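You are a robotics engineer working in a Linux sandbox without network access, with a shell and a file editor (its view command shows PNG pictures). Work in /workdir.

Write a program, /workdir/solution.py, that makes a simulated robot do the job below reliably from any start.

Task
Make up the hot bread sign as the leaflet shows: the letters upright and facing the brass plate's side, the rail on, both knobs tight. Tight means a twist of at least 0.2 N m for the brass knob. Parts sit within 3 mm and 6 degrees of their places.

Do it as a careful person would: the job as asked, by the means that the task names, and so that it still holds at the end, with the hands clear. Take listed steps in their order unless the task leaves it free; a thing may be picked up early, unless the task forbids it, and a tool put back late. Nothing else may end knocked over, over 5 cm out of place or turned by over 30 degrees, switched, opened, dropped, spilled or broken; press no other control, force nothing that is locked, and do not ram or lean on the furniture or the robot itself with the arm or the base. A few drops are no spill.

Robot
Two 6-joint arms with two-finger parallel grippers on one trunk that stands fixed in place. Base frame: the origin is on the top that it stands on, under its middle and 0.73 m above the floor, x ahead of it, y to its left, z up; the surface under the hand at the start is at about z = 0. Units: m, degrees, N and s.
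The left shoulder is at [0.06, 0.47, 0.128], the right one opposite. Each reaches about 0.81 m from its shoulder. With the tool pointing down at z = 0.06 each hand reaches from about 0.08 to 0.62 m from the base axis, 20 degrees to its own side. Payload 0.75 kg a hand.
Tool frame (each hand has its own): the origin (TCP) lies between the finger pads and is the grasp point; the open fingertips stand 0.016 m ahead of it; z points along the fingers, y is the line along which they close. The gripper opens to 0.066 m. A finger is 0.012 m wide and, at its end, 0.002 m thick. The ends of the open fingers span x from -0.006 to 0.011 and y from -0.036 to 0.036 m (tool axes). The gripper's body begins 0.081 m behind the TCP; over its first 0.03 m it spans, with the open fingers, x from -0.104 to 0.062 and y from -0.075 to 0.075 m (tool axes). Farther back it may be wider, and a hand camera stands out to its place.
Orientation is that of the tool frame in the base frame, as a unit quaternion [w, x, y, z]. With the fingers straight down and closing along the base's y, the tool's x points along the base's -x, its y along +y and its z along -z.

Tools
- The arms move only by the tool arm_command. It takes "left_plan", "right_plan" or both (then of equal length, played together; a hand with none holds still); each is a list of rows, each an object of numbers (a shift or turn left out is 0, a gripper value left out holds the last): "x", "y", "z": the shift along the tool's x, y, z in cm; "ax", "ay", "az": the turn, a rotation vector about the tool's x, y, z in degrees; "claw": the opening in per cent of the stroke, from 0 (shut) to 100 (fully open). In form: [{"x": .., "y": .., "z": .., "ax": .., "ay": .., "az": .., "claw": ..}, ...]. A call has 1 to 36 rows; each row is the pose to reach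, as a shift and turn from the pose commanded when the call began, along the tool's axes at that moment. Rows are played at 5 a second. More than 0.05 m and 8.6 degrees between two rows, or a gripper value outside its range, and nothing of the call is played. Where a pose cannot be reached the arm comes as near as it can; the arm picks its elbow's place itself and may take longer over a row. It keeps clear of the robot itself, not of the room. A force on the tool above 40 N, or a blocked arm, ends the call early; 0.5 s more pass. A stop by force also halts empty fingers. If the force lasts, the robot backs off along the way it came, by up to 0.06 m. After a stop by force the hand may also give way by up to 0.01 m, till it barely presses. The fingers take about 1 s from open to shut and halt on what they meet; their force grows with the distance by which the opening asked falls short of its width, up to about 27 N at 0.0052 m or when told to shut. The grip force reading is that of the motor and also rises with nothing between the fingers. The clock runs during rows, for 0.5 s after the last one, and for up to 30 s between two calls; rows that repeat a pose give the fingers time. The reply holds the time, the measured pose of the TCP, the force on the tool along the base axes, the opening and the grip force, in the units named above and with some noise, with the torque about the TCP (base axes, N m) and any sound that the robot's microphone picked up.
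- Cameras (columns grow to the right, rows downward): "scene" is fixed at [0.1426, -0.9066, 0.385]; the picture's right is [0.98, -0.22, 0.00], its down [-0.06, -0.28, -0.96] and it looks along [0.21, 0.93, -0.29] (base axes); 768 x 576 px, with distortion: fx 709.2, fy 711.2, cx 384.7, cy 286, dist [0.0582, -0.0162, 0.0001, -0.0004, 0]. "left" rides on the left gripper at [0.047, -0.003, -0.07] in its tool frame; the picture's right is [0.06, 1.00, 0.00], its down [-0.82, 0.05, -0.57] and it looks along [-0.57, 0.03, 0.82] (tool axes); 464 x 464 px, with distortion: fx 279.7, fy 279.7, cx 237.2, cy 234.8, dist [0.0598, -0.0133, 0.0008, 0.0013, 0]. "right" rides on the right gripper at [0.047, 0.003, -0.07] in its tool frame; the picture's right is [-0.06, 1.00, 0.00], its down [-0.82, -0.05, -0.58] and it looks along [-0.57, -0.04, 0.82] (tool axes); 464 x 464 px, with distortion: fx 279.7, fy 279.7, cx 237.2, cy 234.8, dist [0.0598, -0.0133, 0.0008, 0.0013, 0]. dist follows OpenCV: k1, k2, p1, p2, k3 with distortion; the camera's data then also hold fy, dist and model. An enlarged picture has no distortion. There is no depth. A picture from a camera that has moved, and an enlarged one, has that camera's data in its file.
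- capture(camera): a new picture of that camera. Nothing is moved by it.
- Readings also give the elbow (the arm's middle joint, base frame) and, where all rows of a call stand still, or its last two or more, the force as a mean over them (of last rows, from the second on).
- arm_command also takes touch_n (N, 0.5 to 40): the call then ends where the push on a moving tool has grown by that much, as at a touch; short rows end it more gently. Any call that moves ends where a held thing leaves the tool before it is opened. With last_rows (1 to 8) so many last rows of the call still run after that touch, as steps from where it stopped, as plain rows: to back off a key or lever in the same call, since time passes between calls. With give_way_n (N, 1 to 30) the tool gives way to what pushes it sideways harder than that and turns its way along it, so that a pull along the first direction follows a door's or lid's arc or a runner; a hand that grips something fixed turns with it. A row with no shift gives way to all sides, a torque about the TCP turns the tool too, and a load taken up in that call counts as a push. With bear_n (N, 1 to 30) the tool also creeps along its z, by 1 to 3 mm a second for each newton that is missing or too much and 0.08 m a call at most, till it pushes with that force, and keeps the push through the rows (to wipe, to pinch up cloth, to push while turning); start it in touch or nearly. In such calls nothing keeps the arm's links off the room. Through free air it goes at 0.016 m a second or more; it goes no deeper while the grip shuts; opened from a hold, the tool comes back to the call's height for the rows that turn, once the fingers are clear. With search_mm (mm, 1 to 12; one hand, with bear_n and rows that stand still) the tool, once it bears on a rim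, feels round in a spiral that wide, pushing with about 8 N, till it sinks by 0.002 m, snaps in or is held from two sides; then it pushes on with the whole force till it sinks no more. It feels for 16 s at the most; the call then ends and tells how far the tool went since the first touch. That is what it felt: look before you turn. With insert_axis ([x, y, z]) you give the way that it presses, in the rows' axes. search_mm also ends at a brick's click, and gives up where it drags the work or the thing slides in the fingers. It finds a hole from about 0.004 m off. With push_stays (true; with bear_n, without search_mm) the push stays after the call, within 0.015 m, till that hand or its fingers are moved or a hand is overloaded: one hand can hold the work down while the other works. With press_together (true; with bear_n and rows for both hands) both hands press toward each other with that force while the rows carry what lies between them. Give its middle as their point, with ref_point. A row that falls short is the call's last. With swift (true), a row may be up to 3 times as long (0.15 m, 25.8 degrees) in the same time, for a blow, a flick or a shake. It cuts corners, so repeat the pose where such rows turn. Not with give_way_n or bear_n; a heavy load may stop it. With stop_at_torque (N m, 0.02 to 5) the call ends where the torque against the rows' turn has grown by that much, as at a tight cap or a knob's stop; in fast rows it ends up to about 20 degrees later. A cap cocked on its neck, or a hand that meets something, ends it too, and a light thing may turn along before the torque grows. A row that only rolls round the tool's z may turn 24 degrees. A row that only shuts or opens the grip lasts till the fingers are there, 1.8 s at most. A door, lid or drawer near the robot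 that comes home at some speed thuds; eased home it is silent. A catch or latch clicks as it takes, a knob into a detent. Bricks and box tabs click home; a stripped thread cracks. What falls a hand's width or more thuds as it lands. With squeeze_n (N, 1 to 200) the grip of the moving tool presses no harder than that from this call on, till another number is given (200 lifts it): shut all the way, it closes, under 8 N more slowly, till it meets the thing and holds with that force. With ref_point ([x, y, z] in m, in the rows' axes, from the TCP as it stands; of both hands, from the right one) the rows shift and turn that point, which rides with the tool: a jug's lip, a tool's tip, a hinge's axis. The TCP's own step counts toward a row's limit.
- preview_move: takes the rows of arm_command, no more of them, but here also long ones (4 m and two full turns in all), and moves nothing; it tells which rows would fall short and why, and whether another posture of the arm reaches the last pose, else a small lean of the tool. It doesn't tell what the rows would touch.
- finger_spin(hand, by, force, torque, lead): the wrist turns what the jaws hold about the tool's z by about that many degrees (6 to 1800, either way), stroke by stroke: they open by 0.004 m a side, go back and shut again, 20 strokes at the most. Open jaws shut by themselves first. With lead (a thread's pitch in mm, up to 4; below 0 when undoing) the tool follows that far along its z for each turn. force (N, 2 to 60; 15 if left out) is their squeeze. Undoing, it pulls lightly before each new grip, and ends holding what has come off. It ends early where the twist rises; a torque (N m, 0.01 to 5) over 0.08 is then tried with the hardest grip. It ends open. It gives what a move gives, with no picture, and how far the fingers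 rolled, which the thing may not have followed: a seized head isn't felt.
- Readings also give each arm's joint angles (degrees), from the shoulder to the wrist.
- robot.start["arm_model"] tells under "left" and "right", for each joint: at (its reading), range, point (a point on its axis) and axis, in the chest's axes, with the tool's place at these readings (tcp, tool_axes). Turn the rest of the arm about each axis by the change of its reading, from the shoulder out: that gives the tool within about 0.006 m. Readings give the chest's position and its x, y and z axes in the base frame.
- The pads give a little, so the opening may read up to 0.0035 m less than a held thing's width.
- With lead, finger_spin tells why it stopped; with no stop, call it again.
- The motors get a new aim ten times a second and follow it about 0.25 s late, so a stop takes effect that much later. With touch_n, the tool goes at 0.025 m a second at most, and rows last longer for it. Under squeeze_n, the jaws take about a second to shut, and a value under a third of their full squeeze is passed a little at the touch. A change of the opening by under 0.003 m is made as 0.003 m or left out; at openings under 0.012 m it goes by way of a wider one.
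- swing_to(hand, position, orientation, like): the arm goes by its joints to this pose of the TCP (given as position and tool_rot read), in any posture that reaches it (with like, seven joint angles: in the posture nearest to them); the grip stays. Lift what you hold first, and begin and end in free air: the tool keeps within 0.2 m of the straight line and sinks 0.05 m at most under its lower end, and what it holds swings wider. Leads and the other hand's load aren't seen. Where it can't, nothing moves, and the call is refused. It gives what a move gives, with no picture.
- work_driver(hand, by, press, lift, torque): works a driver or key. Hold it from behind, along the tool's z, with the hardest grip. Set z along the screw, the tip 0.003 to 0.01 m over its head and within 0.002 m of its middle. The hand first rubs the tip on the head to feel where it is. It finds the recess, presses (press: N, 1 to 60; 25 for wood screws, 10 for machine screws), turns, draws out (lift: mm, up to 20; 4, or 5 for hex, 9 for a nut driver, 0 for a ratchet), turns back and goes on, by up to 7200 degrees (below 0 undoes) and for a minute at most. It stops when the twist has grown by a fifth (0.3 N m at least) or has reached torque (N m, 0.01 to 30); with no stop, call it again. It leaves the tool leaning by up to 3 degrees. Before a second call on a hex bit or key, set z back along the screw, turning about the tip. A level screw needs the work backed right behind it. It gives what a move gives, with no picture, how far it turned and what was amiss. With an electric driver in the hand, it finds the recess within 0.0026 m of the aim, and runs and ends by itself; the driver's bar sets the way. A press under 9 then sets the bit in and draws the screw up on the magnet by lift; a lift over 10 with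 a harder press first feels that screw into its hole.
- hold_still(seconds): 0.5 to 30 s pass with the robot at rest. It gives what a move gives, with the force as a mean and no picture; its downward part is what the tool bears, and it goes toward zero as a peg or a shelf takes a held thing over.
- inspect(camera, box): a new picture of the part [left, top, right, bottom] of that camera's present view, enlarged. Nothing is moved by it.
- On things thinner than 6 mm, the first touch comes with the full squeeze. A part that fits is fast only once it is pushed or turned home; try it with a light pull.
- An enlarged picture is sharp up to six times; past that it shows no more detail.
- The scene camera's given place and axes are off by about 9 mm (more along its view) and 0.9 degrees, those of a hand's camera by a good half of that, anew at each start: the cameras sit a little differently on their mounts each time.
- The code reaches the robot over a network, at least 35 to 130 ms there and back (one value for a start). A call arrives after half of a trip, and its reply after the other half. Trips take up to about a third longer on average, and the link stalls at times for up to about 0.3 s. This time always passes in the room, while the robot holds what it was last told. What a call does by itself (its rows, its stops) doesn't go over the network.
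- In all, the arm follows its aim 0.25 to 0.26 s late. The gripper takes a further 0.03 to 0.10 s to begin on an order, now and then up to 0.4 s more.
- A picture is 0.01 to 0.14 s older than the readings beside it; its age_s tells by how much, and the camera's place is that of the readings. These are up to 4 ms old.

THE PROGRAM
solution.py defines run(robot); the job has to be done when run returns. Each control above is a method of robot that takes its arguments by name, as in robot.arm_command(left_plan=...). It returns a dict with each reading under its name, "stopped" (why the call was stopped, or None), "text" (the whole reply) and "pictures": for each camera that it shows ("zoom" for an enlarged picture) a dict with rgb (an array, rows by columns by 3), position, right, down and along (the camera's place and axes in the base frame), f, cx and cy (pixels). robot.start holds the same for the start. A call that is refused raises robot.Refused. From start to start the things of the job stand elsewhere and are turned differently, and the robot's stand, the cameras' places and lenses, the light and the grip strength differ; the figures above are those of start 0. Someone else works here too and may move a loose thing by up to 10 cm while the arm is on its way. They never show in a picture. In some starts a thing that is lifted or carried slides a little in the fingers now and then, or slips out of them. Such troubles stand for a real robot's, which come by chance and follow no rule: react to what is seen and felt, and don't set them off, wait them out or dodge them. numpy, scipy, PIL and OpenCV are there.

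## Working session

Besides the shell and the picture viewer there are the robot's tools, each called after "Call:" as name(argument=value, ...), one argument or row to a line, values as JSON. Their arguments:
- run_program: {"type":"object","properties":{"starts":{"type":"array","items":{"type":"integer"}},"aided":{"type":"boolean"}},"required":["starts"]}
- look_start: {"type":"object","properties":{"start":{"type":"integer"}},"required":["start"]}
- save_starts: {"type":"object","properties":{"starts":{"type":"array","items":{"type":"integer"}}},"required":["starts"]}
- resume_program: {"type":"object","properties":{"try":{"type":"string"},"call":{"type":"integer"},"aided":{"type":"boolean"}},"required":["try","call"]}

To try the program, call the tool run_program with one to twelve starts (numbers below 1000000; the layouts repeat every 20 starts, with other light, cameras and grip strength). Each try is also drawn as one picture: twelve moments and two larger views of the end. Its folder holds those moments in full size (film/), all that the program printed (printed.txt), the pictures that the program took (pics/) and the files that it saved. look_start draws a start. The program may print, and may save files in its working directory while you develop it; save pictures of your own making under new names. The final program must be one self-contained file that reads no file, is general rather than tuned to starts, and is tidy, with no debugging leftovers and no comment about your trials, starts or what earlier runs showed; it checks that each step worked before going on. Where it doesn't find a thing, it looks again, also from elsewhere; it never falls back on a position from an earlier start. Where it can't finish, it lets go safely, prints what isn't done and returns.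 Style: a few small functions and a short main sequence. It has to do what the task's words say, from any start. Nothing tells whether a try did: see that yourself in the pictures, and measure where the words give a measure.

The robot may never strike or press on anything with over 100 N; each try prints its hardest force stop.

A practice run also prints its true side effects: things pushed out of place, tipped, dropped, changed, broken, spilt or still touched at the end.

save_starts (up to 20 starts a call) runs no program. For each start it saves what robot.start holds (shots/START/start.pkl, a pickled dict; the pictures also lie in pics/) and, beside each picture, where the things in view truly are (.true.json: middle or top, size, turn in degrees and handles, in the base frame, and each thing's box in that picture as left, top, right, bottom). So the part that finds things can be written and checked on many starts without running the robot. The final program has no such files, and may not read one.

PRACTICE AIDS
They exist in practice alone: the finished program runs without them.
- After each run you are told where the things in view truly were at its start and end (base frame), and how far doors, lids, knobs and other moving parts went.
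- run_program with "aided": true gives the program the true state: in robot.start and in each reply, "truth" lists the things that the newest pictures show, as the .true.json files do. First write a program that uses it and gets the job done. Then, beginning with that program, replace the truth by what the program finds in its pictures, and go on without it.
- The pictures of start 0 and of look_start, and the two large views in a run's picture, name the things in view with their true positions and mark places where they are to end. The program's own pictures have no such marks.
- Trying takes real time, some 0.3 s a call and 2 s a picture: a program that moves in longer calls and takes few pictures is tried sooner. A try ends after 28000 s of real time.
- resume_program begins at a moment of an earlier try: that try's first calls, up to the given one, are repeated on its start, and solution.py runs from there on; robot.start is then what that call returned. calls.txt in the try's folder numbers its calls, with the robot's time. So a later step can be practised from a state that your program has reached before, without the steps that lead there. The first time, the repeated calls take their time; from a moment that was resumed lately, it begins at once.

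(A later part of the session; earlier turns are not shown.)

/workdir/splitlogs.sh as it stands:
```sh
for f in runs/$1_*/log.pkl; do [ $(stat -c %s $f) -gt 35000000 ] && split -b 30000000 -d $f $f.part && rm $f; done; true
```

Call:
run_program(
  starts=[47231,515,777777,513],
  aided=true,
)

```text
start 47231: the program crashed; ended at 269 s after 184 calls; force stops 0; side effects: none; picture: runs/060_start47231/film.png
truly, at the start (base frame, m): sign base middle [0.227, 0.121, 0.048], turned -87.0 degrees; letter e tile middle [0.215, 0.541, 0.035], turned -79.0 degrees; letter q tile middle [0.224, 0.496, 0.035], turned -79.0 degrees; letter n tile middle [0.283, 0.507, 0.055], turned -79.0 degrees; letter u tile middle [0.194, -0.157, 0.035], turned -100.0 degrees; letter p tile middle [0.186, -0.202, 0.035], turned -100.0 degrees; letter o tile middle [0.253, -0.167, 0.055], turned -100.0 degrees; letter e tile middle [0.245, -0.212, 0.055], turned -100.0 degrees; accented letter a tile middle [0.237, -0.258, 0.055], turned -100.0 degrees; sign rail middle [0.351, 0.103, 0.026], turned 94.0 degrees; brass knob middle [0.001, 0.143, 0.013], turned -117.0 degrees; brass knob middle [0.357, -0.248, 0.013], turned 91.0 degrees; rail rest middle [0.358, 0.122, 0.009], turned -86.0 degrees; letter block middle [0.216, -0.207, 0.018], turned -100.0 degrees; letter r tile middle [0.178, -0.248, 0.035], turned -100.0 degrees; leaflet middle [0.54, 0.02, 0.133], turned -96.0 degrees
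truly, at the end (base frame, m): sign base middle [0.227, 0.121, 0.048], turned -87.0 degrees; letter e tile middle [0.215, 0.541, 0.035], turned -79.0 degrees; letter q tile middle [0.226, 0.146, 0.045], turned -87.0 degrees; letter t tile middle [0.274, 0.553, 0.055], turned -79.0 degrees; letter n tile middle [0.283, 0.507, 0.055], turned -79.0 degrees; letter u tile middle [0.194, -0.157, 0.035], turned -100.0 degrees; letter p tile middle [0.186, -0.202, 0.035], turned -100.0 degrees; letter o tile middle [0.253, -0.167, 0.055], turned -100.0 degrees; letter e tile middle [0.245, -0.212, 0.055], turned -100.0 degrees; accented letter a tile middle [0.237, -0.258, 0.055], turned -100.0 degrees; sign rail middle [0.351, 0.103, 0.026], turned 94.0 degrees; brass knob middle [0.001, 0.143, 0.013], turned -117.0 degrees; brass knob middle [0.357, -0.248, 0.013], turned 91.0 degrees; rail rest middle [0.358, 0.122, 0.009], turned -86.0 degrees; letter a tile middle [0.233, 0.451, 0.035], turned -79.0 degrees; letter f tile middle [0.292, 0.462, 0.055], turned -79.0 degrees
Traceback (most recent call last):
  File "solution.py", line 1951, in run
    try: _run(DEV['robot'])
         ~~~~^^^^^^^^^^^^^^
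  File "solution.py", line 1831, in run
    open('needs_file').read()
    ~~~~^^^^^^^^^^^^^^
FileNotFoundError: [Errno 2] No such file or directory: 'needs_file'

start 515: the program crashed; ended at 496 s after 325 calls; force stops 0; side effects: none; picture: runs/060_start515/film.png
truly, at the start (base frame, m): sign base middle [0.256, -0.005, 0.048], turned -94.0 degrees; letter e tile middle [0.202, 0.439, 0.035], turned -105.0 degrees; letter q tile middle [0.19, 0.395, 0.035], turned -105.0 degrees; letter t tile middle [0.26, 0.423, 0.055], turned -105.0 degrees; letter n tile middle [0.247, 0.379, 0.055], turned -105.0 degrees; letter u tile middle [0.194, -0.322, 0.035], turned -68.0 degrees; letter p tile middle [0.211, -0.364, 0.035], turned -68.0 degrees; letter o tile middle [0.25, -0.3, 0.055], turned -68.0 degrees; letter e tile middle [0.267, -0.342, 0.055], turned -68.0 degrees; accented letter a tile middle [0.284, -0.385, 0.055], turned -68.0 degrees; sign rail middle [0.405, -0.036, 0.026], turned -90.0 degrees; brass knob middle [0.547, 0.297, 0.013], turned -4.0 degrees; brass knob middle [0.47, -0.346, 0.013], turned -41.0 degrees; letter block middle [0.24, -0.353, 0.018], turned -68.0 degrees; letter r tile middle [0.228, -0.407, 0.035], turned -68.0 degrees; letter block middle [0.219, 0.387, 0.018], turned -105.0 degrees
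truly, at the end (base frame, m): sign base middle [0.256, -0.005, 0.048], turned -94.0 degrees; letter e tile middle [0.202, 0.439, 0.035], turned -105.0 degrees; letter q tile middle [0.257, 0.02, 0.045], turned -95.0 degrees; letter t tile middle [0.26, 0.423, 0.055], turned -105.0 degrees; letter n tile middle [0.247, 0.379, 0.055], turned -105.0 degrees; letter u tile middle [0.194, -0.322, 0.035], turned -68.0 degrees; letter p tile middle [0.211, -0.364, 0.035], turned -68.0 degrees; letter o tile middle [0.25, -0.3, 0.055], turned -68.0 degrees; letter e tile middle [0.267, -0.342, 0.055], turned -68.0 degrees; accented letter a tile middle [0.284, -0.385, 0.055], turned -68.0 degrees; sign rail middle [0.405, -0.036, 0.026], turned -90.0 degrees; brass knob middle [0.547, 0.297, 0.013], turned -4.0 degrees; brass knob middle [0.47, -0.346, 0.013], turned -41.0 degrees; letter r tile middle [0.228, -0.407, 0.035], turned -68.0 degrees; letter block middle [0.24, -0.353, 0.018], turned -68.0 degrees; letter f tile middle [0.235, 0.335, 0.055], turned -105.0 degrees
Setback: the tile is no longer where it was
Traceback (most recent call last):
  File "solution.py", line 1951, in run
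    try: _run(DEV['robot'])
         ~~~~^^^^^^^^^^^^^^
  File "solution.py", line 1831, in run
    open('needs_file').read()
    ~~~~^^^^^^^^^^^^^^
FileNotFoundError: [Errno 2] No such file or directory: 'needs_file'

start 777777: the program crashed; ended at 511 s after 343 calls; force stops 0; side effects: none; picture: runs/060_start777777/film.png
truly, at the start (base frame, m): sign base middle [0.203, 0.032, 0.048], turned -83.0 degrees; letter e tile middle [0.212, 0.414, 0.035], turned -105.0 degrees; letter q tile middle [0.201, 0.37, 0.035], turned -105.0 degrees; letter t tile middle [0.271, 0.399, 0.055], turned -105.0 degrees; letter n tile middle [0.259, 0.354, 0.055], turned -105.0 degrees; letter u tile middle [0.146, -0.256, 0.035], turned -78.0 degrees; letter p tile middle [0.156, -0.301, 0.035], turned -78.0 degrees; letter o tile middle [0.205, -0.244, 0.055], turned -78.0 degrees; letter e tile middle [0.215, -0.288, 0.055], turned -78.0 degrees; accented letter a tile middle [0.224, -0.333, 0.055], turned -78.0 degrees; sign rail middle [0.34, 0.044, 0.008], turned 86.0 degrees; brass knob middle [0.513, 0.404, 0.013], turned 160.0 degrees; brass knob middle [0.522, -0.35, 0.013], turned -44.0 degrees; rail rest middle [0.392, 0.076, 0.009], turned -94.0 degrees; leaflet middle [0.586, 0.078, 0.133], turned -79.0 degrees; letter block middle [0.186, -0.295, 0.018], turned -78.0 degrees
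truly, at the end (base frame, m): sign base middle [0.203, 0.032, 0.048], turned -83.0 degrees; letter e tile middle [0.212, 0.414, 0.035], turned -105.0 degrees; letter q tile middle [0.2, 0.056, 0.045], turned -83.0 degrees; letter t tile middle [0.271, 0.399, 0.055], turned -105.0 degrees; letter n tile middle [0.259, 0.354, 0.055], turned -105.0 degrees; letter u tile middle [0.146, -0.256, 0.035], turned -78.0 degrees; letter p tile middle [0.156, -0.301, 0.035], turned -78.0 degrees; letter o tile middle [0.205, -0.244, 0.055], turned -78.0 degrees; letter e tile middle [0.215, -0.288, 0.055], turned -78.0 degrees; accented letter a tile middle [0.224, -0.333, 0.055], turned -78.0 degrees; sign rail middle [0.34, 0.044, 0.008], turned 86.0 degrees; brass knob middle [0.513, 0.404, 0.013], turned 160.0 degrees; brass knob middle [0.522, -0.35, 0.013], turned -44.0 degrees; letter f tile middle [0.247, 0.31, 0.055], turned -105.0 degrees; letter a tile middle [0.189, 0.325, 0.035], turned -105.0 degrees; letter r tile middle [0.166, -0.346, 0.035], turned -78.0 degrees
Traceback (most recent call last):
  File "solution.py", line 1951, in run
    try: _run(DEV['robot'])
         ~~~~^^^^^^^^^^^^^^
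  File "solution.py", line 1831, in run
    open('needs_file').read()
    ~~~~^^^^^^^^^^^^^^
FileNotFoundError: [Errno 2] No such file or directory: 'needs_file'

start 513: the program crashed; ended at 551 s after 354 calls; force stops 0; side effects: none; picture: runs/060_start513/film.png
truly, at the start (base frame, m): sign base middle [0.271, -0.029, 0.048], turned -96.0 degrees; letter e tile middle [0.243, 0.362, 0.035], turned -75.0 degrees; letter q tile middle [0.255, 0.318, 0.035], turned -75.0 degrees; letter t tile middle [0.301, 0.378, 0.055], turned -75.0 degrees; letter n tile middle [0.313, 0.334, 0.055], turned -75.0 degrees; letter u tile middle [0.254, -0.306, 0.035], turned -86.0 degrees; letter p tile middle [0.258, -0.352, 0.035], turned -86.0 degrees; letter o tile middle [0.314, -0.301, 0.055], turned -86.0 degrees; letter e tile middle [0.318, -0.347, 0.055], turned -86.0 degrees; accented letter a tile middle [0.321, -0.393, 0.055], turned -86.0 degrees; sign rail middle [0.478, -0.026, 0.026], turned -91.0 degrees; brass knob middle [0.552, 0.267, 0.013], turned -41.0 degrees; brass knob middle [0.407, -0.187, 0.013], turned -156.0 degrees; rail rest middle [0.455, 0.0, 0.009], turned -96.0 degrees; letter r tile middle [0.261, -0.397, 0.035], turned -86.0 degrees; letter block middle [0.288, -0.349, 0.018], turned -86.0 degrees
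truly, at the end (base frame, m): sign base middle [0.271, -0.029, 0.048], turned -96.0 degrees; letter e tile middle [0.243, 0.362, 0.035], turned -75.0 degrees; letter q tile middle [0.273, -0.004, 0.045], turned -96.0 degrees; letter t tile middle [0.301, 0.378, 0.055], turned -75.0 degrees; letter n tile middle [0.313, 0.334, 0.055], turned -75.0 degrees; letter u tile middle [0.254, -0.306, 0.035], turned -86.0 degrees; letter p tile middle [0.258, -0.352, 0.035], turned -86.0 degrees; letter o tile middle [0.314, -0.301, 0.055], turned -86.0 degrees; letter e tile middle [0.318, -0.347, 0.055], turned -86.0 degrees; accented letter a tile middle [0.321, -0.393, 0.055], turned -86.0 degrees; sign rail middle [0.478, -0.026, 0.026], turned -91.0 degrees; brass knob middle [0.552, 0.267, 0.013], turned -41.0 degrees; brass knob middle [0.407, -0.187, 0.013], turned -156.0 degrees; letter r tile middle [0.261, -0.397, 0.035], turned -86.0 degrees; letter a tile middle [0.267, 0.273, 0.035], turned -75.0 degrees; letter block middle [0.288, -0.349, 0.018], turned -86.0 degrees
Traceback (most recent call last):
  File "solution.py", line 1951, in run
    try: _run(DEV['robot'])
         ~~~~^^^^^^^^^^^^^^
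  File "solution.py", line 1831, in run
    open('needs_file').read()
    ~~~~^^^^^^^^^^^^^^
FileNotFoundError: [Errno 2] No such file or directory: 'needs_file'
```

```bash
cd /workdir && bash splitlogs.sh 060; ls runs | tail -8; for d in runs/060_*; do echo == $d; grep -nE "PUSH|TROUBLE|SLIPPED|recognise knob" $d/dev.txt | cut -c1-220 | head -40; done
```

```text
056_start47231
057_start515
058_start47231
059_start515
060_start47231
060_start513
060_start515
060_start777777
== runs/060_start47231
22:70 recognise knob 1 True 0.74/65 [360. -248. 0.] [0. 0. 0.]
23:75 recognise knob 2 True 0.74/65 0.82/80 [360.6 -251.2 -0. ] [-0. -0. -0.2]
24:92 recognise knob 1 True 0.85/89 [4. 140. 0.] [0. 0. 0.]
25:95 recognise knob 2 True 0.85/89 0.81/80 [2.5 142.9 0. ] [0. -0. -0.6]
74:146 PUSH [(array([0. , 0.62, 2.48]), [4.1, -10.9, 14.3])]
90:177 PUSH [(array([-0.19, 0.21, 1.5 ]), [0.3, -0.9, 5.6])]
91:178 PUSH [(array([0.44, 0.02, 1.05]), [1.3, -2.0, 10.3])]
== runs/060_start513
22:61 recognise knob 1 True 0.73/101 [412. -192. 0.] [0. 0. 0.]
23:66 recognise knob 2 False 0.70/100 0.55/80 [412. -192. 0.] [0. 0. 0.]
24:66 recognise knob 2 False 0.57/80 0.73/98 [408. -192. 0.] [0. 0. 0.]
25:66 recognise knob 2 False 0.53/100 0.00/0 [556. 260. 0.] [0. 0. 0.]
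26:66 recognise knob 1 True 0.75/98 [408. -192. 0.] [0. 0. 0.]
27:69 recognise knob 2 False 0.75/98 0.47/80 [408. -192. 0.] [0. 0. 0.]
28:69 recognise knob 2 False 0.54/80 0.74/98 [408. -192. 0.] [0. 0. 0.]
29:69 recognise knob 2 False 0.66/100 0.00/0 [556. 260. 0.] [0. 0. 0.]
34:77 recognise knob 1 True 0.65/90 [556. 264. 0.] [0. 0. 0.]
35:80 recognise knob 2 False 0.65/90 0.58/88 [556. 264. 0.] [0. 0. 0.]
36:80 recognise knob 2 False 0.63/88 0.68/90 [556. 264. 0.] [0. 0. 0.]
37:80 recognise knob 1 True 0.65/90 [556. 264. 0.] [0. 0. 0.]
38:83 recognise knob 2 False 0.65/90 0.51/88 [556. 264. 0.] [0. 0. 0.]
39:83 recognise knob 2 False 0.52/89 0.67/90 [556. 264. 0.] [0. 0. 0.]
42:86 recognise knob 1 True 0.73/100 [408. -188. 0.] [0. 0. 0.]
43:91 recognise knob 2 False 0.73/100 0.51/80 [408. -188. 0.] [0. 0. 0.]
44:91 recognise knob 2 False 0.52/80 0.61/98 [408. -192. 0.] [0. 0. 0.]
45:91 recognise knob 2 False 0.54/100 0.72/91 [556. 260. 0.] [0. 0. 0.]
46:91 recognise knob 1 True 0.78/93 [560. 264. 0.] [0. 0. 0.]
47:96 recognise knob 2 False 0.77/93 0.60/89 [560. 264. 0.] [0. 0. 0.]
48:96 recognise knob 2 True 0.65/88 0.79/90 [559. 262.9 -0. ] [-0. -0. -1.9]
49:96 recognise knob 1 True 0.73/100 [408. -188. 0.] [0. 0. 0.]
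50:101 recognise knob 2 False 0.73/100 0.51/80 [408. -188. 0.] [0. 0. 0.]
51:101 recognise knob 2 False 0.53/80 0.63/98 [408. -192. 0.] [0. 0. 0.]
55:104 recognise knob 1 True 0.78/37 [404. -188. 0.] [0. 0. 0.]
56:107 recognise knob 2 False 0.78/37 0.51/80 [404. -188. 0.] [0. 0. 0.]
57:107 recognise knob 2 False 0.49/80 0.79/39 [408. -192. 0.] [0. 0. 0.]
60:113 recognise knob 1 True 0.62/90 [408. -192. 0.] [0. 0. 0.]
61:116 recognise knob 2 False 0.62/90 0.55/80 [408. -192. 0.] [0. 0. 0.]
62:116 recognise knob 2 False 0.55/80 0.64/90 [408. -192. 0.] [0. 0. 0.]
63:119 recognise knob 1 False 0.56/89 [408. -192. 0.] [0. 0. 0.]
64:122 recognise knob 1 True 0.80/80 [408. -192. 0.] [0. 0. 0.]
65:125 recognise knob 2 False 0.84/78 0.53/89 [408. -192. 0.] [0. 0. 0.]
66:125 recognise knob 2 False 0.55/89 0.81/80 [408. -192. 0.] [0. 0. 0.]
67:133 recognise knob 1 True 0.62/101 [408. -192. 0.] [0. 0. 0.]
68:138 recognise knob 2 False 0.62/101 0.50/80 [408. -192. 0.] [0. 0. 0.]
69:138 recognise knob 2 False 0.54/80 0.62/101 [408. -192. 0.] [0. 0. 0.]
70:152 recognise knob 1 True 0.66/100 [408. -192. 0.] [0. 0. 0.]
71:157 recognise knob 2 False 0.67/100 0.55/80 [408. -192. 0.] [0. 0. 0.]
72:157 recognise knob 2 False 0.56/80 0.59/100 [408. -192. 0.] [0. 0. 0.]
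== runs/060_start515
25:56 recognise knob 1 True 0.81/95 [548. 308. 0.] [0. 0. 0.]
26:59 recognise knob 2 True 0.80/95 0.81/89 [553.2 307.1 -0. ] [0. -0. 0.7]
35:76 recognise knob 1 True 0.72/98 [480. -340. 0.] [0. 0. 0.]
36:79 recognise knob 2 True 0.72/98 0.76/80 [481.6 -340.5 -0. ] [-0. -0. -5.2]
85:130 PUSH [(array([-0.7 , -0.66, -1.73]), [1.0, -4.0, 5.8])]
91:142 TROUBLE the tile is no longer where it was
120:228 PUSH [(array([-0.73, -0.74, 2.59]), [0.6, -8.7, 15.7])]
144:290 PUSH [(array([0.11, 0.41, 2.81]), [0.7, -8.4, 13.1])]
161:318 PUSH [(array([0.17, -0.02, 0.25]), [1.6, -2.0, 6.2])]
162:319 PUSH [(array([0.29, 0.1 , 1.84]), [0.9, -3.6, 11.0])]
== runs/060_start777777
24:64 recognise knob 1 False 0.90/21 [504. 400. 0.] [0. 0. 0.]
25:64 recognise knob 1 False 0.90/21 [504. 400. 0.] [0. 0. 0.]
26:67 recognise knob 1 True 0.84/93 [512. 404. 0.] [0. 0. 0.]
27:70 recognise knob 2 True 0.84/93 0.82/80 [513.2 406.3 -0. ] [0. -0. 1.2]
28:84 recognise knob 1 False 0.58/93 [520. -352. 0.] [0. 0. 0.]
29:87 recognise knob 1 False 0.49/83 [520. -356. 0.] [0. 0. 0.]
30:90 recognise knob 1 True 0.78/90 [528. -352. 0.] [0. 0. 0.]
31:93 recognise knob 2 False 0.78/90 0.53/78 [528. -352. 0.] [0. 0. 0.]
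32:93 recognise knob 2 False 0.52/80 0.70/90 [520. -360. 0.] [0. 0. 0.]
33:101 recognise knob 1 True 0.77/100 [524. -348. 0.] [0. 0. 0.]
34:106 recognise knob 2 False 0.76/100 0.57/78 [524. -348. 0.] [0. 0. 0.]
35:106 recognise knob 2 False 0.52/80 0.81/102 [520. -360. 0.] [0. 0. 0.]
36:111 recognise knob 1 True 0.76/53 [528. -348. 0.] [0. 0. 0.]
37:116 recognise knob 2 False 0.76/53 0.56/80 [528. -348. 0.] [0. 0. 0.]
38:116 recognise knob 2 False 0.55/80 0.73/52 [524. -360. 0.] [0. 0. 0.]
39:121 recognise knob 1 True 0.74/62 [528. -352. 0.] [0. 0. 0.]
40:126 recognise knob 2 False 0.74/62 0.54/78 [528. -352. 0.] [0. 0. 0.]
41:126 recognise knob 2 False 0.52/80 0.77/61 [520. -360. 0.] [0. 0. 0.]
42:134 recognise knob 1 True 0.78/102 [520. -344. 0.] [0. 0. 0.]
43:139 recognise knob 2 False 0.78/102 0.55/80 [520. -344. 0.] [0. 0. 0.]
44:139 recognise knob 2 False 0.53/78 0.81/100 [520. -356. 0.] [0. 0. 0.]
45:158 recognise knob 1 False 0.53/86 [520. -360. 0.] [0. 0. 0.]
46:161 recognise knob 1 False 0.56/80 [524. -356. 0.] [0. 0. 0.]
47:164 recognise knob 1 True 0.72/57 [520. -348. 0.] [0. 0. 0.]
48:167 recognise knob 2 False 0.72/57 0.45/78 [520. -348. 0.] [0. 0. 0.]
49:167 recognise knob 2 False 0.56/80 0.68/64 [524. -356. 0.] [0. 0. 0.]
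50:170 recognise knob 1 False 0.44/30 [220. 328. 0.] [0. 0. 0.]
51:198 recognise knob 1 False 0.60/93 [520. -352. 0.] [0. 0. 0.]
52:201 recognise knob 1 True 0.66/82 [520. -356. 0.] [0. 0. 0.]
53:204 recognise knob 2 False 0.66/82 0.56/89 [520. -356. 0.] [0. 0. 0.]
54:204 recognise knob 2 False 0.55/88 0.60/84 [524. -352. 0.] [0. 0. 0.]
55:207 recognise knob 1 True 0.78/90 [528. -352. 0.] [0. 0. 0.]
56:210 recognise knob 2 False 0.78/90 0.27/78 [528. -352. 0.] [0. 0. 0.]
57:210 recognise knob 2 False 0.52/80 0.69/90 [520. -360. 0.] [0. 0. 0.]
58:218 recognise knob 1 True 0.78/100 [524. -344. 0.] [0. 0. 0.]
59:223 recognise knob 2 False 0.78/100 0.60/78 [524. -344. 0.] [0. 0. 0.]
60:223 recognise knob 2 False 0.52/80 0.80/100 [520. -360. 0.] [0. 0. 0.]
61:228 recognise knob 1 True 0.74/61 [528. -352. 0.] [0. 0. 0.]
62:233 recognise knob 2 False 0.74/61 0.56/78 [528. -352. 0.] [0. 0. 0.]
63:233 recognise knob 2 False 0.52/80 0.71/59 [520. -360. 0.] [0. 0. 0.]
```

```bash
cd /workdir && cat src/p7_job.py
```

```text
# ---------------------------------------------------------------- handling parts

GENTLY = dict(push=(0, 0, 0))


def stays_put(world, arm, thing):
    """Measures where a thing is now, unless it has gone from where it was."""
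    before, view = apply(thing.pose(), thing.shape.points), world.look(arm)
    undo = world.belief.checkpoint()
    if world.sees(view, thing) and norm(apply(thing.pose(), thing.shape.points) - before, axis=1).max() < 0.008:
        return True
    undo()
    return False


def watch(world, arm, thing):
    if not stays_put(world, arm, thing):
        raise Trouble(f"the {thing.name} is no longer where it was")


def gripping(arm):
    return abs(arm.width - span(arm.load, inv(arm.grip.value))) < 0.003


def check_grip(arms):
    if not all(map(gripping, arms)):
        raise Trouble(f"the fingers do not hold the {arms[0].load.name}")


def reach(world, part, hold):
    """Brings the open fingers round a part, looking at it on the way."""
    rig, landmark = world.rig, part.holder if isinstance(part.holder, Rack) else part
    arms = [arm for arm in rig.arms if arm.side in hold]
    park(rig, but=[arms[0], part.holder])
    for arm in arms:
        grip = hold[arm.side]
        arm.grip = Unknown(inv(grip))
        fly(rig, arm, part.pose() @ grip @ shift(z=-90) @ inv(grip), opening=opening_for(part, grip))
        watch(world, arm, landmark)
    rig.back(arms, 35, part.pose())
    for arm in arms:
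        watch(world, arm, landmark)
    rig.settle(arms, part.pose(), (1, 1, 1.5))
    return arms


def shut(world, arms, part):
    """Shuts the fingers on a part, which centres it between them."""
    world.rig.stay(arms, opening=0)
    T = part.pose()
    world.belief.fix(part.place)
    for arm in arms:
        off = (inv(arm.pose()) @ T @ inv(arm.grip.value))[:3, 3]
        arm.load, arm.grip = part, Unknown(pose(off * (1, 0, 1)) @ arm.grip.value)
        part.holder, part.place = arm, arm.grip
        world.doubt(part, spread((1, 0.6, 1), (1, 1.5, 0.7)))
    check_grip(arms)


def let_go(world, arms):
    world.rig.stay(arms, opening=opening_for(arms[0].load, inv(arms[0].grip.value)))
    for arm in arms:
        world.belief.fix(arm.grip)
        arm.load = None


def leave(world, arms, part):
    """Draws the open fingers back from a part and checks that it has stayed."""
    world.rig.back(arms, 40)
    for arm in arms:
        watch(world, arm, part)


def take(world, part, hold):
    """Grips a part, lifts it clear and measures how it sits in the fingers."""
    arms = reach(world, part, hold)
    part.last_pose = part.pose()
    shut(world, arms, part)
    if isinstance(part, Knob):  # which may lie right under an arm's shoulder
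        world.rig.back(arms, 70, **GENTLY)
    else:
        world.rig.lift(arms, shift(z=25), 5, **GENTLY)
        world.rig.lift(arms, shift(z=-25) @ part.lift)
    check_grip(arms)
    for arm in arms:
        world.sees(world.look(arm), part)
    return arms


def carry(rig, arms, T):
    if len(arms) == 1:
        park(rig, but=arms)
        fly(rig, arms[0], T)
    rig.move(arms, T)
    check_grip(arms)


def release(world, arms, T):
    """Lets go of a part on the table. A tile that keels over against a finger is stood up again."""
    part = arms[0].load
    let_go(world, arms)
    for _ in range(3):
        world.put(part, None, T, part.slack(2, 2))
        if not isinstance(part, Tile) or stays_put(world, arms[0], part) and abs(part.pose()[2, 1] - T[2, 1]) < 0.06:
            return
        for opening in (0, arms[0].width):
            world.rig.stay(arms, opening=opening)


def set_down(world, arms, T):
    rig, part = world.rig, arms[0].load
    carry(rig, arms, part.lift @ T)
    for above in (part.lift, shift(z=15)):
        rig.settle(arms, above @ T, 4)
        for arm in arms:
            view = world.look(arm)
            world.sees(view, world.base)
            world.sees(view, part)
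    rig.settle(arms, shift(z=4) @ T, 1.5)
    rig.move(arms, shift(z=-2) @ T, 1.5, **GENTLY)
    release(world, arms, T)
    leave(world, arms, part)


def put_aside(world, arms):
    """Puts the part on a free spot, upright or else as it lay; the rail may also go on its rest."""
    part, hold = arms[0].load, {arm.side: inv(arm.grip.value) for arm in arms}
    obstacles = world.poses(but=part)
    as_it_lay = part.shape.lying(pose(r=part.last_pose[:3, :3])) * int(part.last_pose[2, 2] < 0.8)
    spots = free_spots(part, obstacles, part.rests[:1] + as_it_lay)
    next_holds = part.seating_holds + part.righting_holds()
    if part is world.rail and world.rest.known():
        spots += [(0, world.rest.pose() @ shift(z=REST_TOP) @ turn(z=yaw)) for yaw in (0, 180)]
    spot = cheapest(spots, lambda spot: effort(part, hold, spot[1], obstacles)
                    + min(effort(part, next_hold, spot[1], obstacles) for next_hold in next_holds))
    if spot is None:
        raise Trouble(f"there is no room to put the {part.name} down")
    set_down(world, arms, spot[1])


def pluck(world, part, hold):
    put_aside(world, take(world, part, hold))
    part.astray = True


def drag(world, part, hold, T):
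    arms = reach(world, part, hold)
    shut(world, arms, part)
    world.rig.move(arms, shift(z=1) @ T, 6, **GENTLY)
    let_go(world, arms)
    world.put(part, None, T, PUSHED)
    world.rig.back(arms, 60)
    world.sees(world.look(arms[0]), part)


def turn_upright(world, part, first, second, T):
    """One hand lifts a part that lies on its side or back. The other takes it over by its top and puts it down."""
    rig, keep_level = world.rig, part is world.rail
    giver = take(world, part, first)
    carry(rig, giver, rolled(T, part.last_pose) if keep_level else T)
    rig.move(giver, T)
    taker = reach(world, part, second)
    shut(world, taker, part)
    let_go(world, giver)
    rig.back(giver, 90)
    park(rig, but=taker)
    rig.move(taker, rolled(T, np.eye(4)) if keep_level else T)
    put_aside(world, taker)


# ---------------------------------------------------------------- making up the sign

NUDGES = [(s * x, s * y) for x, y in ((0, 0), (1.4, 0), (0, 1.2), (1.4, 1.2), (1.4, -1.2), (2.8, 0)) for s in (-1, 1)]
WIGGLE = [turn(z=45 * k) @ shift(1 + 0.08 * k) @ turn(z=2.5 * np.cos(rad(90 * k)) - 45 * k) for k in range(16)]
JOLTED, SEATED = spread((0.5, 0.5, 0), (0, 0, 0.2)), spread((0.3, 0.3, 0.7), 0.3)
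TIGHT = 0.245  # N m, with the wrist's own friction


def cocked(world, arm, knob):
    """Whether a push has tipped the knob in the fingers instead of taking it onto its post."""
    world.doubt(knob, SLIPPED)
    return not world.sees(world.look(arm), knob) or knob.pose()[2, 2] < np.cos(rad(9))


def insert(world, arms, seat):
    """Lowers the part into its seat in the base. Where it lands on the rim, it is lifted and aimed anew."""
    rig, base, part = world.rig, world.base, arms[0].load

    def mouth(x, y, z):
        return base.pose() @ shift(x, y, z + part.depth) @ seat

    def sunk():
        return min(-arm.miss(mouth(0, 0, 0))[2] for arm in arms)

    def take_aim():
        check_grip(arms)
        world.doubt(base, JOLTED)
        for arm in arms:
            view = world.look(arm)
            world.sees(view, base)
            if part.looseness is not None:
                world.doubt(part, part.looseness)
                if not world.sees(view, part):
                    raise Trouble(f"the {part.name} has slipped in the fingers")

    carry(rig, arms, mouth(0, 0, part.hover))
    world.doubt(base, JOLTED)
    for arm in arms:
        watch(world, arm, base)
    for nudge in NUDGES:
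        take_aim()
        rig.settle(arms, mouth(*nudge, 6), (1, 1, 2), tries=2)
        take_aim()
        rig.settle(arms, mouth(*nudge, 2), (part.aim, part.aim, 1.5))
        rig.move(arms, mouth(*nudge, -5.5), 1.5, **GENTLY)
        if sunk() < 3.5 and isinstance(part, Tile):
            rig.trace(arms, [mouth(*nudge, -5) @ T for T in WIGGLE + [shift()]], **GENTLY)
        if sunk() > 3.5:
            rig.move(arms, mouth(*nudge, -part.depth - 2), 2.5, **GENTLY)
        home = sunk() > part.depth - part.leeway
        tipped = isinstance(part, Knob) and cocked(world, arms[0], part)
        if home and not tipped:
            return check_grip(arms)
        rig.lift(arms, shift(z=sunk() + 6), 4, **GENTLY)
        rig.move(arms, mouth(0, 0, part.hover))
    raise Trouble(f"the {part.name} does not go in")


def bring(world, part, hold, goal, stops):
    """Takes a part to a stop on the table, or into the base."""
    seat = inv(world.base.pose()) @ goal
    arms = take(world, part, hold)
    if stops:
        set_down(world, arms, goal)
        return
    insert(world, arms, seat)
    let_go(world, arms)
    world.put(part, world.base, seat, SEATED)
    world.doubt(world.base, JOLTED)
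    if isinstance(part, Tile):  # Seen edge on, it would look much the same upright and on its side.
        world.rig.back(arms, 40)
        review(world, part, trusted=True)
    else:
        leave(world, arms, part)


def advance(world, part):
    """Takes a part one step toward its seat: rights it, moves it on or frees it."""
    for planner, action in ((meeting, turn_upright), (route, bring), (slide, drag), (way_out, pluck)):
        if plan := planner(world, part):
            part.failed_holds.append(plan[0])
            action(world, part, *plan)
            part.failed_holds.pop()
            return
    raise Trouble(f"the {part.name} cannot be gripped where it lies")


def sits_in(world, part, seat):
    off = inv(world.base.pose() @ seat) @ part.pose()
    return norm(off[:2, 3]) < 3 * MM and -9 < off[2, 3] / MM < part.leeway and norm(rotvec(off)) < rad(20)


def install(world, part):
    for _ in range(8):
        locate(world, [world.base, part.root()])
        for seat in part.seats:
            if sits_in(world, part, seat):
                sunk = min(0, (inv(world.base.pose() @ seat) @ part.pose())[2, 3])
                return world.put(part, world.base, seat @ pose((0, 0, sunk)))
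        advance(world, part)
    raise Trouble(f"the {part.name} gets no nearer to its seat")


def stroke(rig, arm):
    """Turns the knob, pressing on it, as far as the wrist goes. Where the twist rises, gives three readings of it."""
    twists = []
    rig.stay([arm], opening=0)
    rig.stay([arm], push=(0, 0, -7))
    while arm.q[5] < rad(140) and len(twists) < 3 and arm.width > KNOB.size[0] - 0.0014:
        rig.roll(arm, 8 if twists else 22)
        if twists or arm.torque > 0.18:
            twists.append(arm.torque)
    return twists


def fasten(world, knob):
    """Sets a knob on its post and screws it down, gripping it anew for each stroke, until it is tight on the rail."""
    install(world, knob)
    rig, base, post, firm = world.rig, world.base, knob.place.value[:2, 3], 0
    hold = min(knob.turning_holds, key=lambda hold: effort(knob, hold, knob.pose(), world.poses(but=knob)))
    world.doubt(knob, SEATED)
    [arm] = reach(world, knob, hold)
    for _ in range(16):
        if not firm or arm.q[5] > rad(60):
            rig.roll(arm, -158 - deg(arm.q[5]))
            rig.anchor([arm])
        place = inv(base.pose()) @ arm.tip()
        world.put(knob, base, pose((*post, knob.place.value[2, 3])) @ turn(z=heading(place)), SEATED)
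        world.doubt(base, JOLTED)
        watch(world, arm, knob)
        rig.settle([arm], knob.pose(), (0.6, 0.6, 1.2), tries=4)
        height = arm.tip()[2, 3]
        twists = stroke(rig, arm)
        knob.place.value = shift(z=np.clip((arm.tip()[2, 3] - height) / MM, -0.85, 0)) @ knob.place.value
        rig.stay([arm], opening=opening_for(knob, hold[arm.side]))
        if knob.place.value[2, 3] < (RAIL_TOP + 2.5) * MM:
            firm += sum(twist > TIGHT for twist in twists)
        if firm >= 3:
            return leave(world, [arm], knob)
    raise Trouble("the knob does not come tight")


# ---------------------------------------------------------------- the job

ATTEMPTS = 12


def draw_back(world):
    """Gets the hands away from whatever they touch. A part that is no longer between the fingers is lost."""
    rig = world.rig
    for arm in rig.arms:
        part = arm.load
        if part and not gripping(arm):
            let_go(world, [arm])
            if not any(other.load is part for other in rig.arms):
                world.lose(part)
        elif not part:
            rig.stay([arm], opening=min(arm.width + 0.01, STROKE))
    with suppress(Trouble):
        rig.back(rig.arms, 50)


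def recover(world, parts, trust_base):
    """Frees the hands and looks anew at the base and at the parts in hand."""
    draw_back(world)
    for thing in dict.fromkeys([*set(parts) & {world.rail}, world.base, *(part.root() for part in parts), *parts]):
        if holding := [arm for arm in world.rig.arms if arm.load is thing]:
            put_aside(world, holding)
        else:
            review(world, thing, trusted=trust_base if thing is world.base else isinstance(thing.holder, Thing))


def persist(world, step, *parts):
    """Does a step, and tries it again after a setback."""
    for attempt in range(ATTEMPTS):
        try:
            if attempt:
                recover(world, parts, trust_base=attempt % 3 > 0)
            return step(world, *parts)
        except Trouble as trouble:
            print("Setback:", trouble)
    raise Trouble("too many setbacks")


def survey(world):
    """Finds the things on the table and reads the letters."""
    locate(world, [world.base])
    for arm in world.rig.arms:
        calibrate(world, arm)
    find(world, [world.leaflet, world.rail, world.rest, *world.racks, *world.knobs])
    locate(world, [world.rail, *world.racks, *world.knobs])
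    read_racks(world)


def set_letters(world):
    persist(world, survey)
    for letter, x in zip(WORD, SLOT_X):
        slot = apply(world.base.pose(), (x * MM, 0, 0))
        tile = min((tile for tile in world.tiles if tile.letter == letter and not tile.seats),
                   key=lambda tile: norm(tile.centre() - slot))
        tile.seats = [shift(x, 0, SLOT_FLOOR)]
        persist(world, install, tile)


def put_rail_on(world):
    persist(world, install, world.rail)


def screw_knobs_on(world):
    posts = sorted((-POST_X, POST_X), key=lambda x: (world.base.pose() @ shift(x))[1, 3])
    for knob, x in zip(sorted(world.knobs, key=lambda knob: knob.centre()[1]), posts):
        knob.seats = [shift(x, 0, POST_TIP - knob.depth) @ turn(z=yaw) for yaw in ANY_YAW]
        persist(world, fasten, knob)


def stand_down(world):
    """Puts down whatever the hands still hold and takes them clear."""
    holding = [arm for arm in world.rig.arms if arm.load]
    with suppress(Trouble):
        if holding:
            put_aside(world, holding)
    with suppress(Trouble):
        draw_back(world)
        park(world.rig)


def run(robot):
    world = World(robot)
    to_do = {"the letters": set_letters, "the rail": put_rail_on, "the knobs": screw_knobs_on}
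    try:
        for name, step in list(to_do.items()):
            step(world)
            del to_do[name]
    except Exception as trouble:  # Whatever has gone wrong, the hands must be freed.
        print(f"Not done: {', '.join(to_do)} ({trouble}).")
    stand_down(world)
```

```bash
cd /workdir && sed -n 70,100p runs/060_start515/dev.txt | cut -c1-260; echo; sed -n 60,95p runs/060_start47231/dev.txt | cut -c1-260
```

```text
116 l sees tile 1.00/73 d[0. 0. -0.] [0. 0. 0.] -> [0. -30. 6.] [0. 0. 0.]
116 l sees tile 0.93/69 d[-0. 0. -0.] [0. 0. 0.] -> [46. -30. 6.] [0. 0. 0.]
116 l sees tile 0.94/28 d[-0. -0. -0.] [0. -0. 0.] -> [-46. 30. 26.] [0. 0. 0.]
116 l sees tile 0.89/71 d[0. -0. -0.] [-0. -0. -0.] -> [0. 30. 26.] [0. 0. 0.]
116 l sees tile 0.86/27 d[0. -0. -0.] [0. 0. -0.] -> [46. 30. 26.] [0. 0. 0.]
116 l sees letter rack 0.86/27 d[0. -0. -0.] [0. 0. -0.] -> [223.5 393. -0. ] [-0. -0. -104.8]
117 settle 1 [array([0.67, 0.68, 0.36])]
121 l sees tile 1.00/59 d[0.1 0.3 0.5] [0.2 -0. 0.1] -> [3.1 -0.1 57.3] [-179.8 0. -90.1]
125 settle 0 [array([-0.23, 0.89, -0.04])]
126 l sees base 0.99/116 d[0.4 1. -2.8] [-0.2 0. -0. ] -> [266.3 3. -0. ] [0. 0. -94.]
126 l sees tile 0.63/59 0.96/72 d[-0.3 2.3 -12.5] [4. 0.3 0. ] -> [0.8 0.2 69.8] [-175.8 -0.3 -90.1]
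127 settle 1 [array([0.12, -1. , -1.37])]
128 l sees base 0.94/96 d[0.1 0.2 -0.2] [-0.1 0. -0. ] -> [266.3 3. -0. ] [0. 0. -94.]
128 l sees tile 0.96/72 d[-0.1 0.1 -0.4] [-0.1 0. 0. ] -> [0.7 0.2 70.2] [-175.9 -0.3 -90.2]
129 settle 1 [array([-0.7 , -0.62, -0.91])]
130 PUSH [(array([-0.7 , -0.66, -1.73]), [1.0, -4.0, 5.8])]
130 let go at [8.4 -86.7 -3.7] [-0.2 -0. 4.1] [(0.0308, [1.0, -4.0, 5.8])]
132 l MISSES tile 0.45/89 0.46/90 -> [180. 0. 0.] [0. 0. -90.]
135 l MISSES tile 0.45/89 0.45/89 -> [180. 0. 0.] [0. 0. -90.]
138 l MISSES tile 0.44/89 0.42/99 -> [180. 0. 0.] [0. 0. -90.]
142 l MISSES tile 0.13/98 0.44/98 -> [180. 0. 0.] [0. 0. -90.]
142 TROUBLE the tile is no longer where it was
151 l sees base 0.99/415 d[-0.1 -0.6 0.4] [-0.1 0. -0.1] -> [266.3 3. -0. ] [0. 0. -94.]
151 SIDE base 90 True ['0.99/415']
154 recognise tile 1 True 1.00/94 [152. 4. 0.] [0. 0. 0.]
159 recognise tile 2 True 0.98/94 1.00/94 [120.9 0.4 -0.4] [90.7 13.5 90. ]
162 r sees base 0.93/386 d[1.1 -0.8 -0.5] [-0. -0. -0.1] -> [266.1 2.9 -0. ] [0. 0. -94.]
168 l sees base 0.95/439 d[-0.3 -0.2 -0.5] [-0. 0. -0.2] -> [266.2 3. -0. ] [0. 0. -94.]
172 l sees base 0.97/304 d[-0.1 -0.1 0.6] [-0. 0. 0.1] -> [266.2 2.9 -0. ] [0. 0. -94.]
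173 recognise tile 3 True 0.94/94 0.98/100 0.97/100 [121.4 -1.2 4.9] [89.8 0.2 89.6]
176 l sees tile 0.93/97 d[1.3 -0.3 -0.5] [0.1 -0.2 0.5] -> [121.3 -1. 4.9] [89.9 -0.2 89.4]

131 l sees tile 1.00/59 d[0. 0. -0.] [0. 0. 0.] -> [46. -30. 6.] [0. 0. 0.]
131 l sees tile 1.00/26 d[-0. -0. -0.] [-0. -0. 0.] -> [-46. 30. 26.] [0. 0. 0.]
131 l sees tile 0.93/71 d[0. -0. -0.] [-0. -0. 0.] -> [0. 30. 26.] [0. 0. 0.]
131 l sees tile 0.97/30 d[0. -0. -0.] [0. 0. -0.] -> [46. 30. 26.] [0. 0. 0.]
131 l sees letter rack 0.97/30 d[0. -0. -0.] [0. 0. -0.] -> [257.8 500.6 -0. ] [0. -0. -78.6]
133 settle 2 [array([-0.12, -0.64, -1.03])]
137 l sees tile 1.00/59 d[0.1 -0.6 0.3] [-0.1 -0.1 -0. ] -> [3.4 -0.1 57.1] [179.9 0.1 -90. ]
141 settle 0 [array([0.12, -1.25, -1.22])]
142 l sees base 0.99/133 d[0.1 -0.7 -0.9] [-0.1 -0.1 0.1] -> [229.9 120.4 0. ] [-0. -0. -87.1]
142 l sees tile 1.00/59 d[0.1 0.1 -0.1] [0. -0. -0.] -> [3.3 -0.1 57.2] [179.9 0.1 -90. ]
143 settle 1 [array([-0.74, 1.69, -2.35])]
144 l sees base 0.98/115 d[-0.2 0.4 0.3] [-0.1 -0. 0. ] -> [230. 120.4 0. ] [-0. -0. -87.1]
144 l sees tile 0.93/59 d[0. 0.1 -0.2] [-0. 0. 0.] -> [3.2 -0.1 57.4] [179.9 0.1 -90. ]
145 settle 1 [array([0.39, 0.51, -0.2 ])]
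146 PUSH [(array([0. , 0.62, 2.48]), [4.1, -10.9, 14.3])]
146 let go at [116. -85.3 0.5] [-0.1 0. 27.1] [(0.031, [4.1, -10.9, 14.3])]
148 l sees tile 0.94/89 d[-0.1 0.8 -0.6] [-0.6 0.8 0.4] -> [150.3 0.4 -0.2] [-0.7 0.8 -59.6]
150 l sees tile 0.96/98 d[0. 0.3 -0.2] [0.1 -0.2 -0.2] -> [150.4 0.4 -0.2] [-0.6 0.6 -59.8]
150 ROUTE tile Q from [150.4 0.4 -0.2] [-0.6 0.6 -59.8] stops 0 to [228.6 145.3 16.1] [-0. -0. -87.2] {'left': '[-1.3 0. 50.5] [180. 0. 180.]'} 0.0
154 l sees tile 0.94/98 d[-0.3 -1.2 -0.6] [-0.4 -0. -0.9] -> [150.3 0.4 -0.3] [-0.8 0.5 -60.5]
156 l sees tile 0.92/98 d[0.4 0.3 -0.7] [0.3 -0. -0.1] -> [150.4 0.4 -0.3] [-0.7 0.5 -60.6]
158 settle 2 [array([0.72, 0.06, 0.89])]
162 l sees tile 0.97/83 d[-0.2 0.2 0.5] [-0.4 0.3 0.5] -> [0.3 0.2 51.8] [179.6 -0.3 179.5]
167 l sees base 0.92/196 d[0.1 -0.4 0. ] [-0.1 0. -0. ] -> [229.8 120.3 0.1] [-0. -0. -87.2]
168 l sees base 0.91/197 d[0. -0.1 0.2] [-0. 0. -0.] -> [229.7 120.2 0.1] [-0. -0. -87.2]
168 l sees tile 0.94/83 d[-0.4 0.1 0.7] [0. -0. 0.] -> [0.7 0.3 51.1] [179.6 -0.3 179.5]
170 settle 2 [array([0.04, 1.18, 1.52])]
171 l sees base 0.91/203 d[-0.3 0.2 0.7] [-0. -0.1 0. ] -> [229.8 120.4 0.1] [-0. -0. -87.2]
171 l sees tile 0.96/83 d[-0.1 0.1 0.4] [0.1 -0.1 -0. ] -> [0.9 0.4 50.7] [179.7 -0.3 179.5]
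176 settle 5 [array([-0.06, 0.37, 0.04])]
177 PUSH [(array([-0.19, 0.21, 1.5 ]), [0.3, -0.9, 5.6])]
178 PUSH [(array([0.44, 0.02, 1.05]), [1.3, -2.0, 10.3])]
178 let go at [-24.6 -0. 15.1] [-0.1 0.2 0.1] [(0.0083, [1.3, -2.0, 10.3])]
184 l sees base 0.98/459 d[0.2 -0.3 0.3] [-0.1 0. -0.1] -> [229.8 120.3 0.1] [-0. -0. -87.2]
184 SIDE tile 90 True ['1.00/64']
184 END real 264 cpu 21
```

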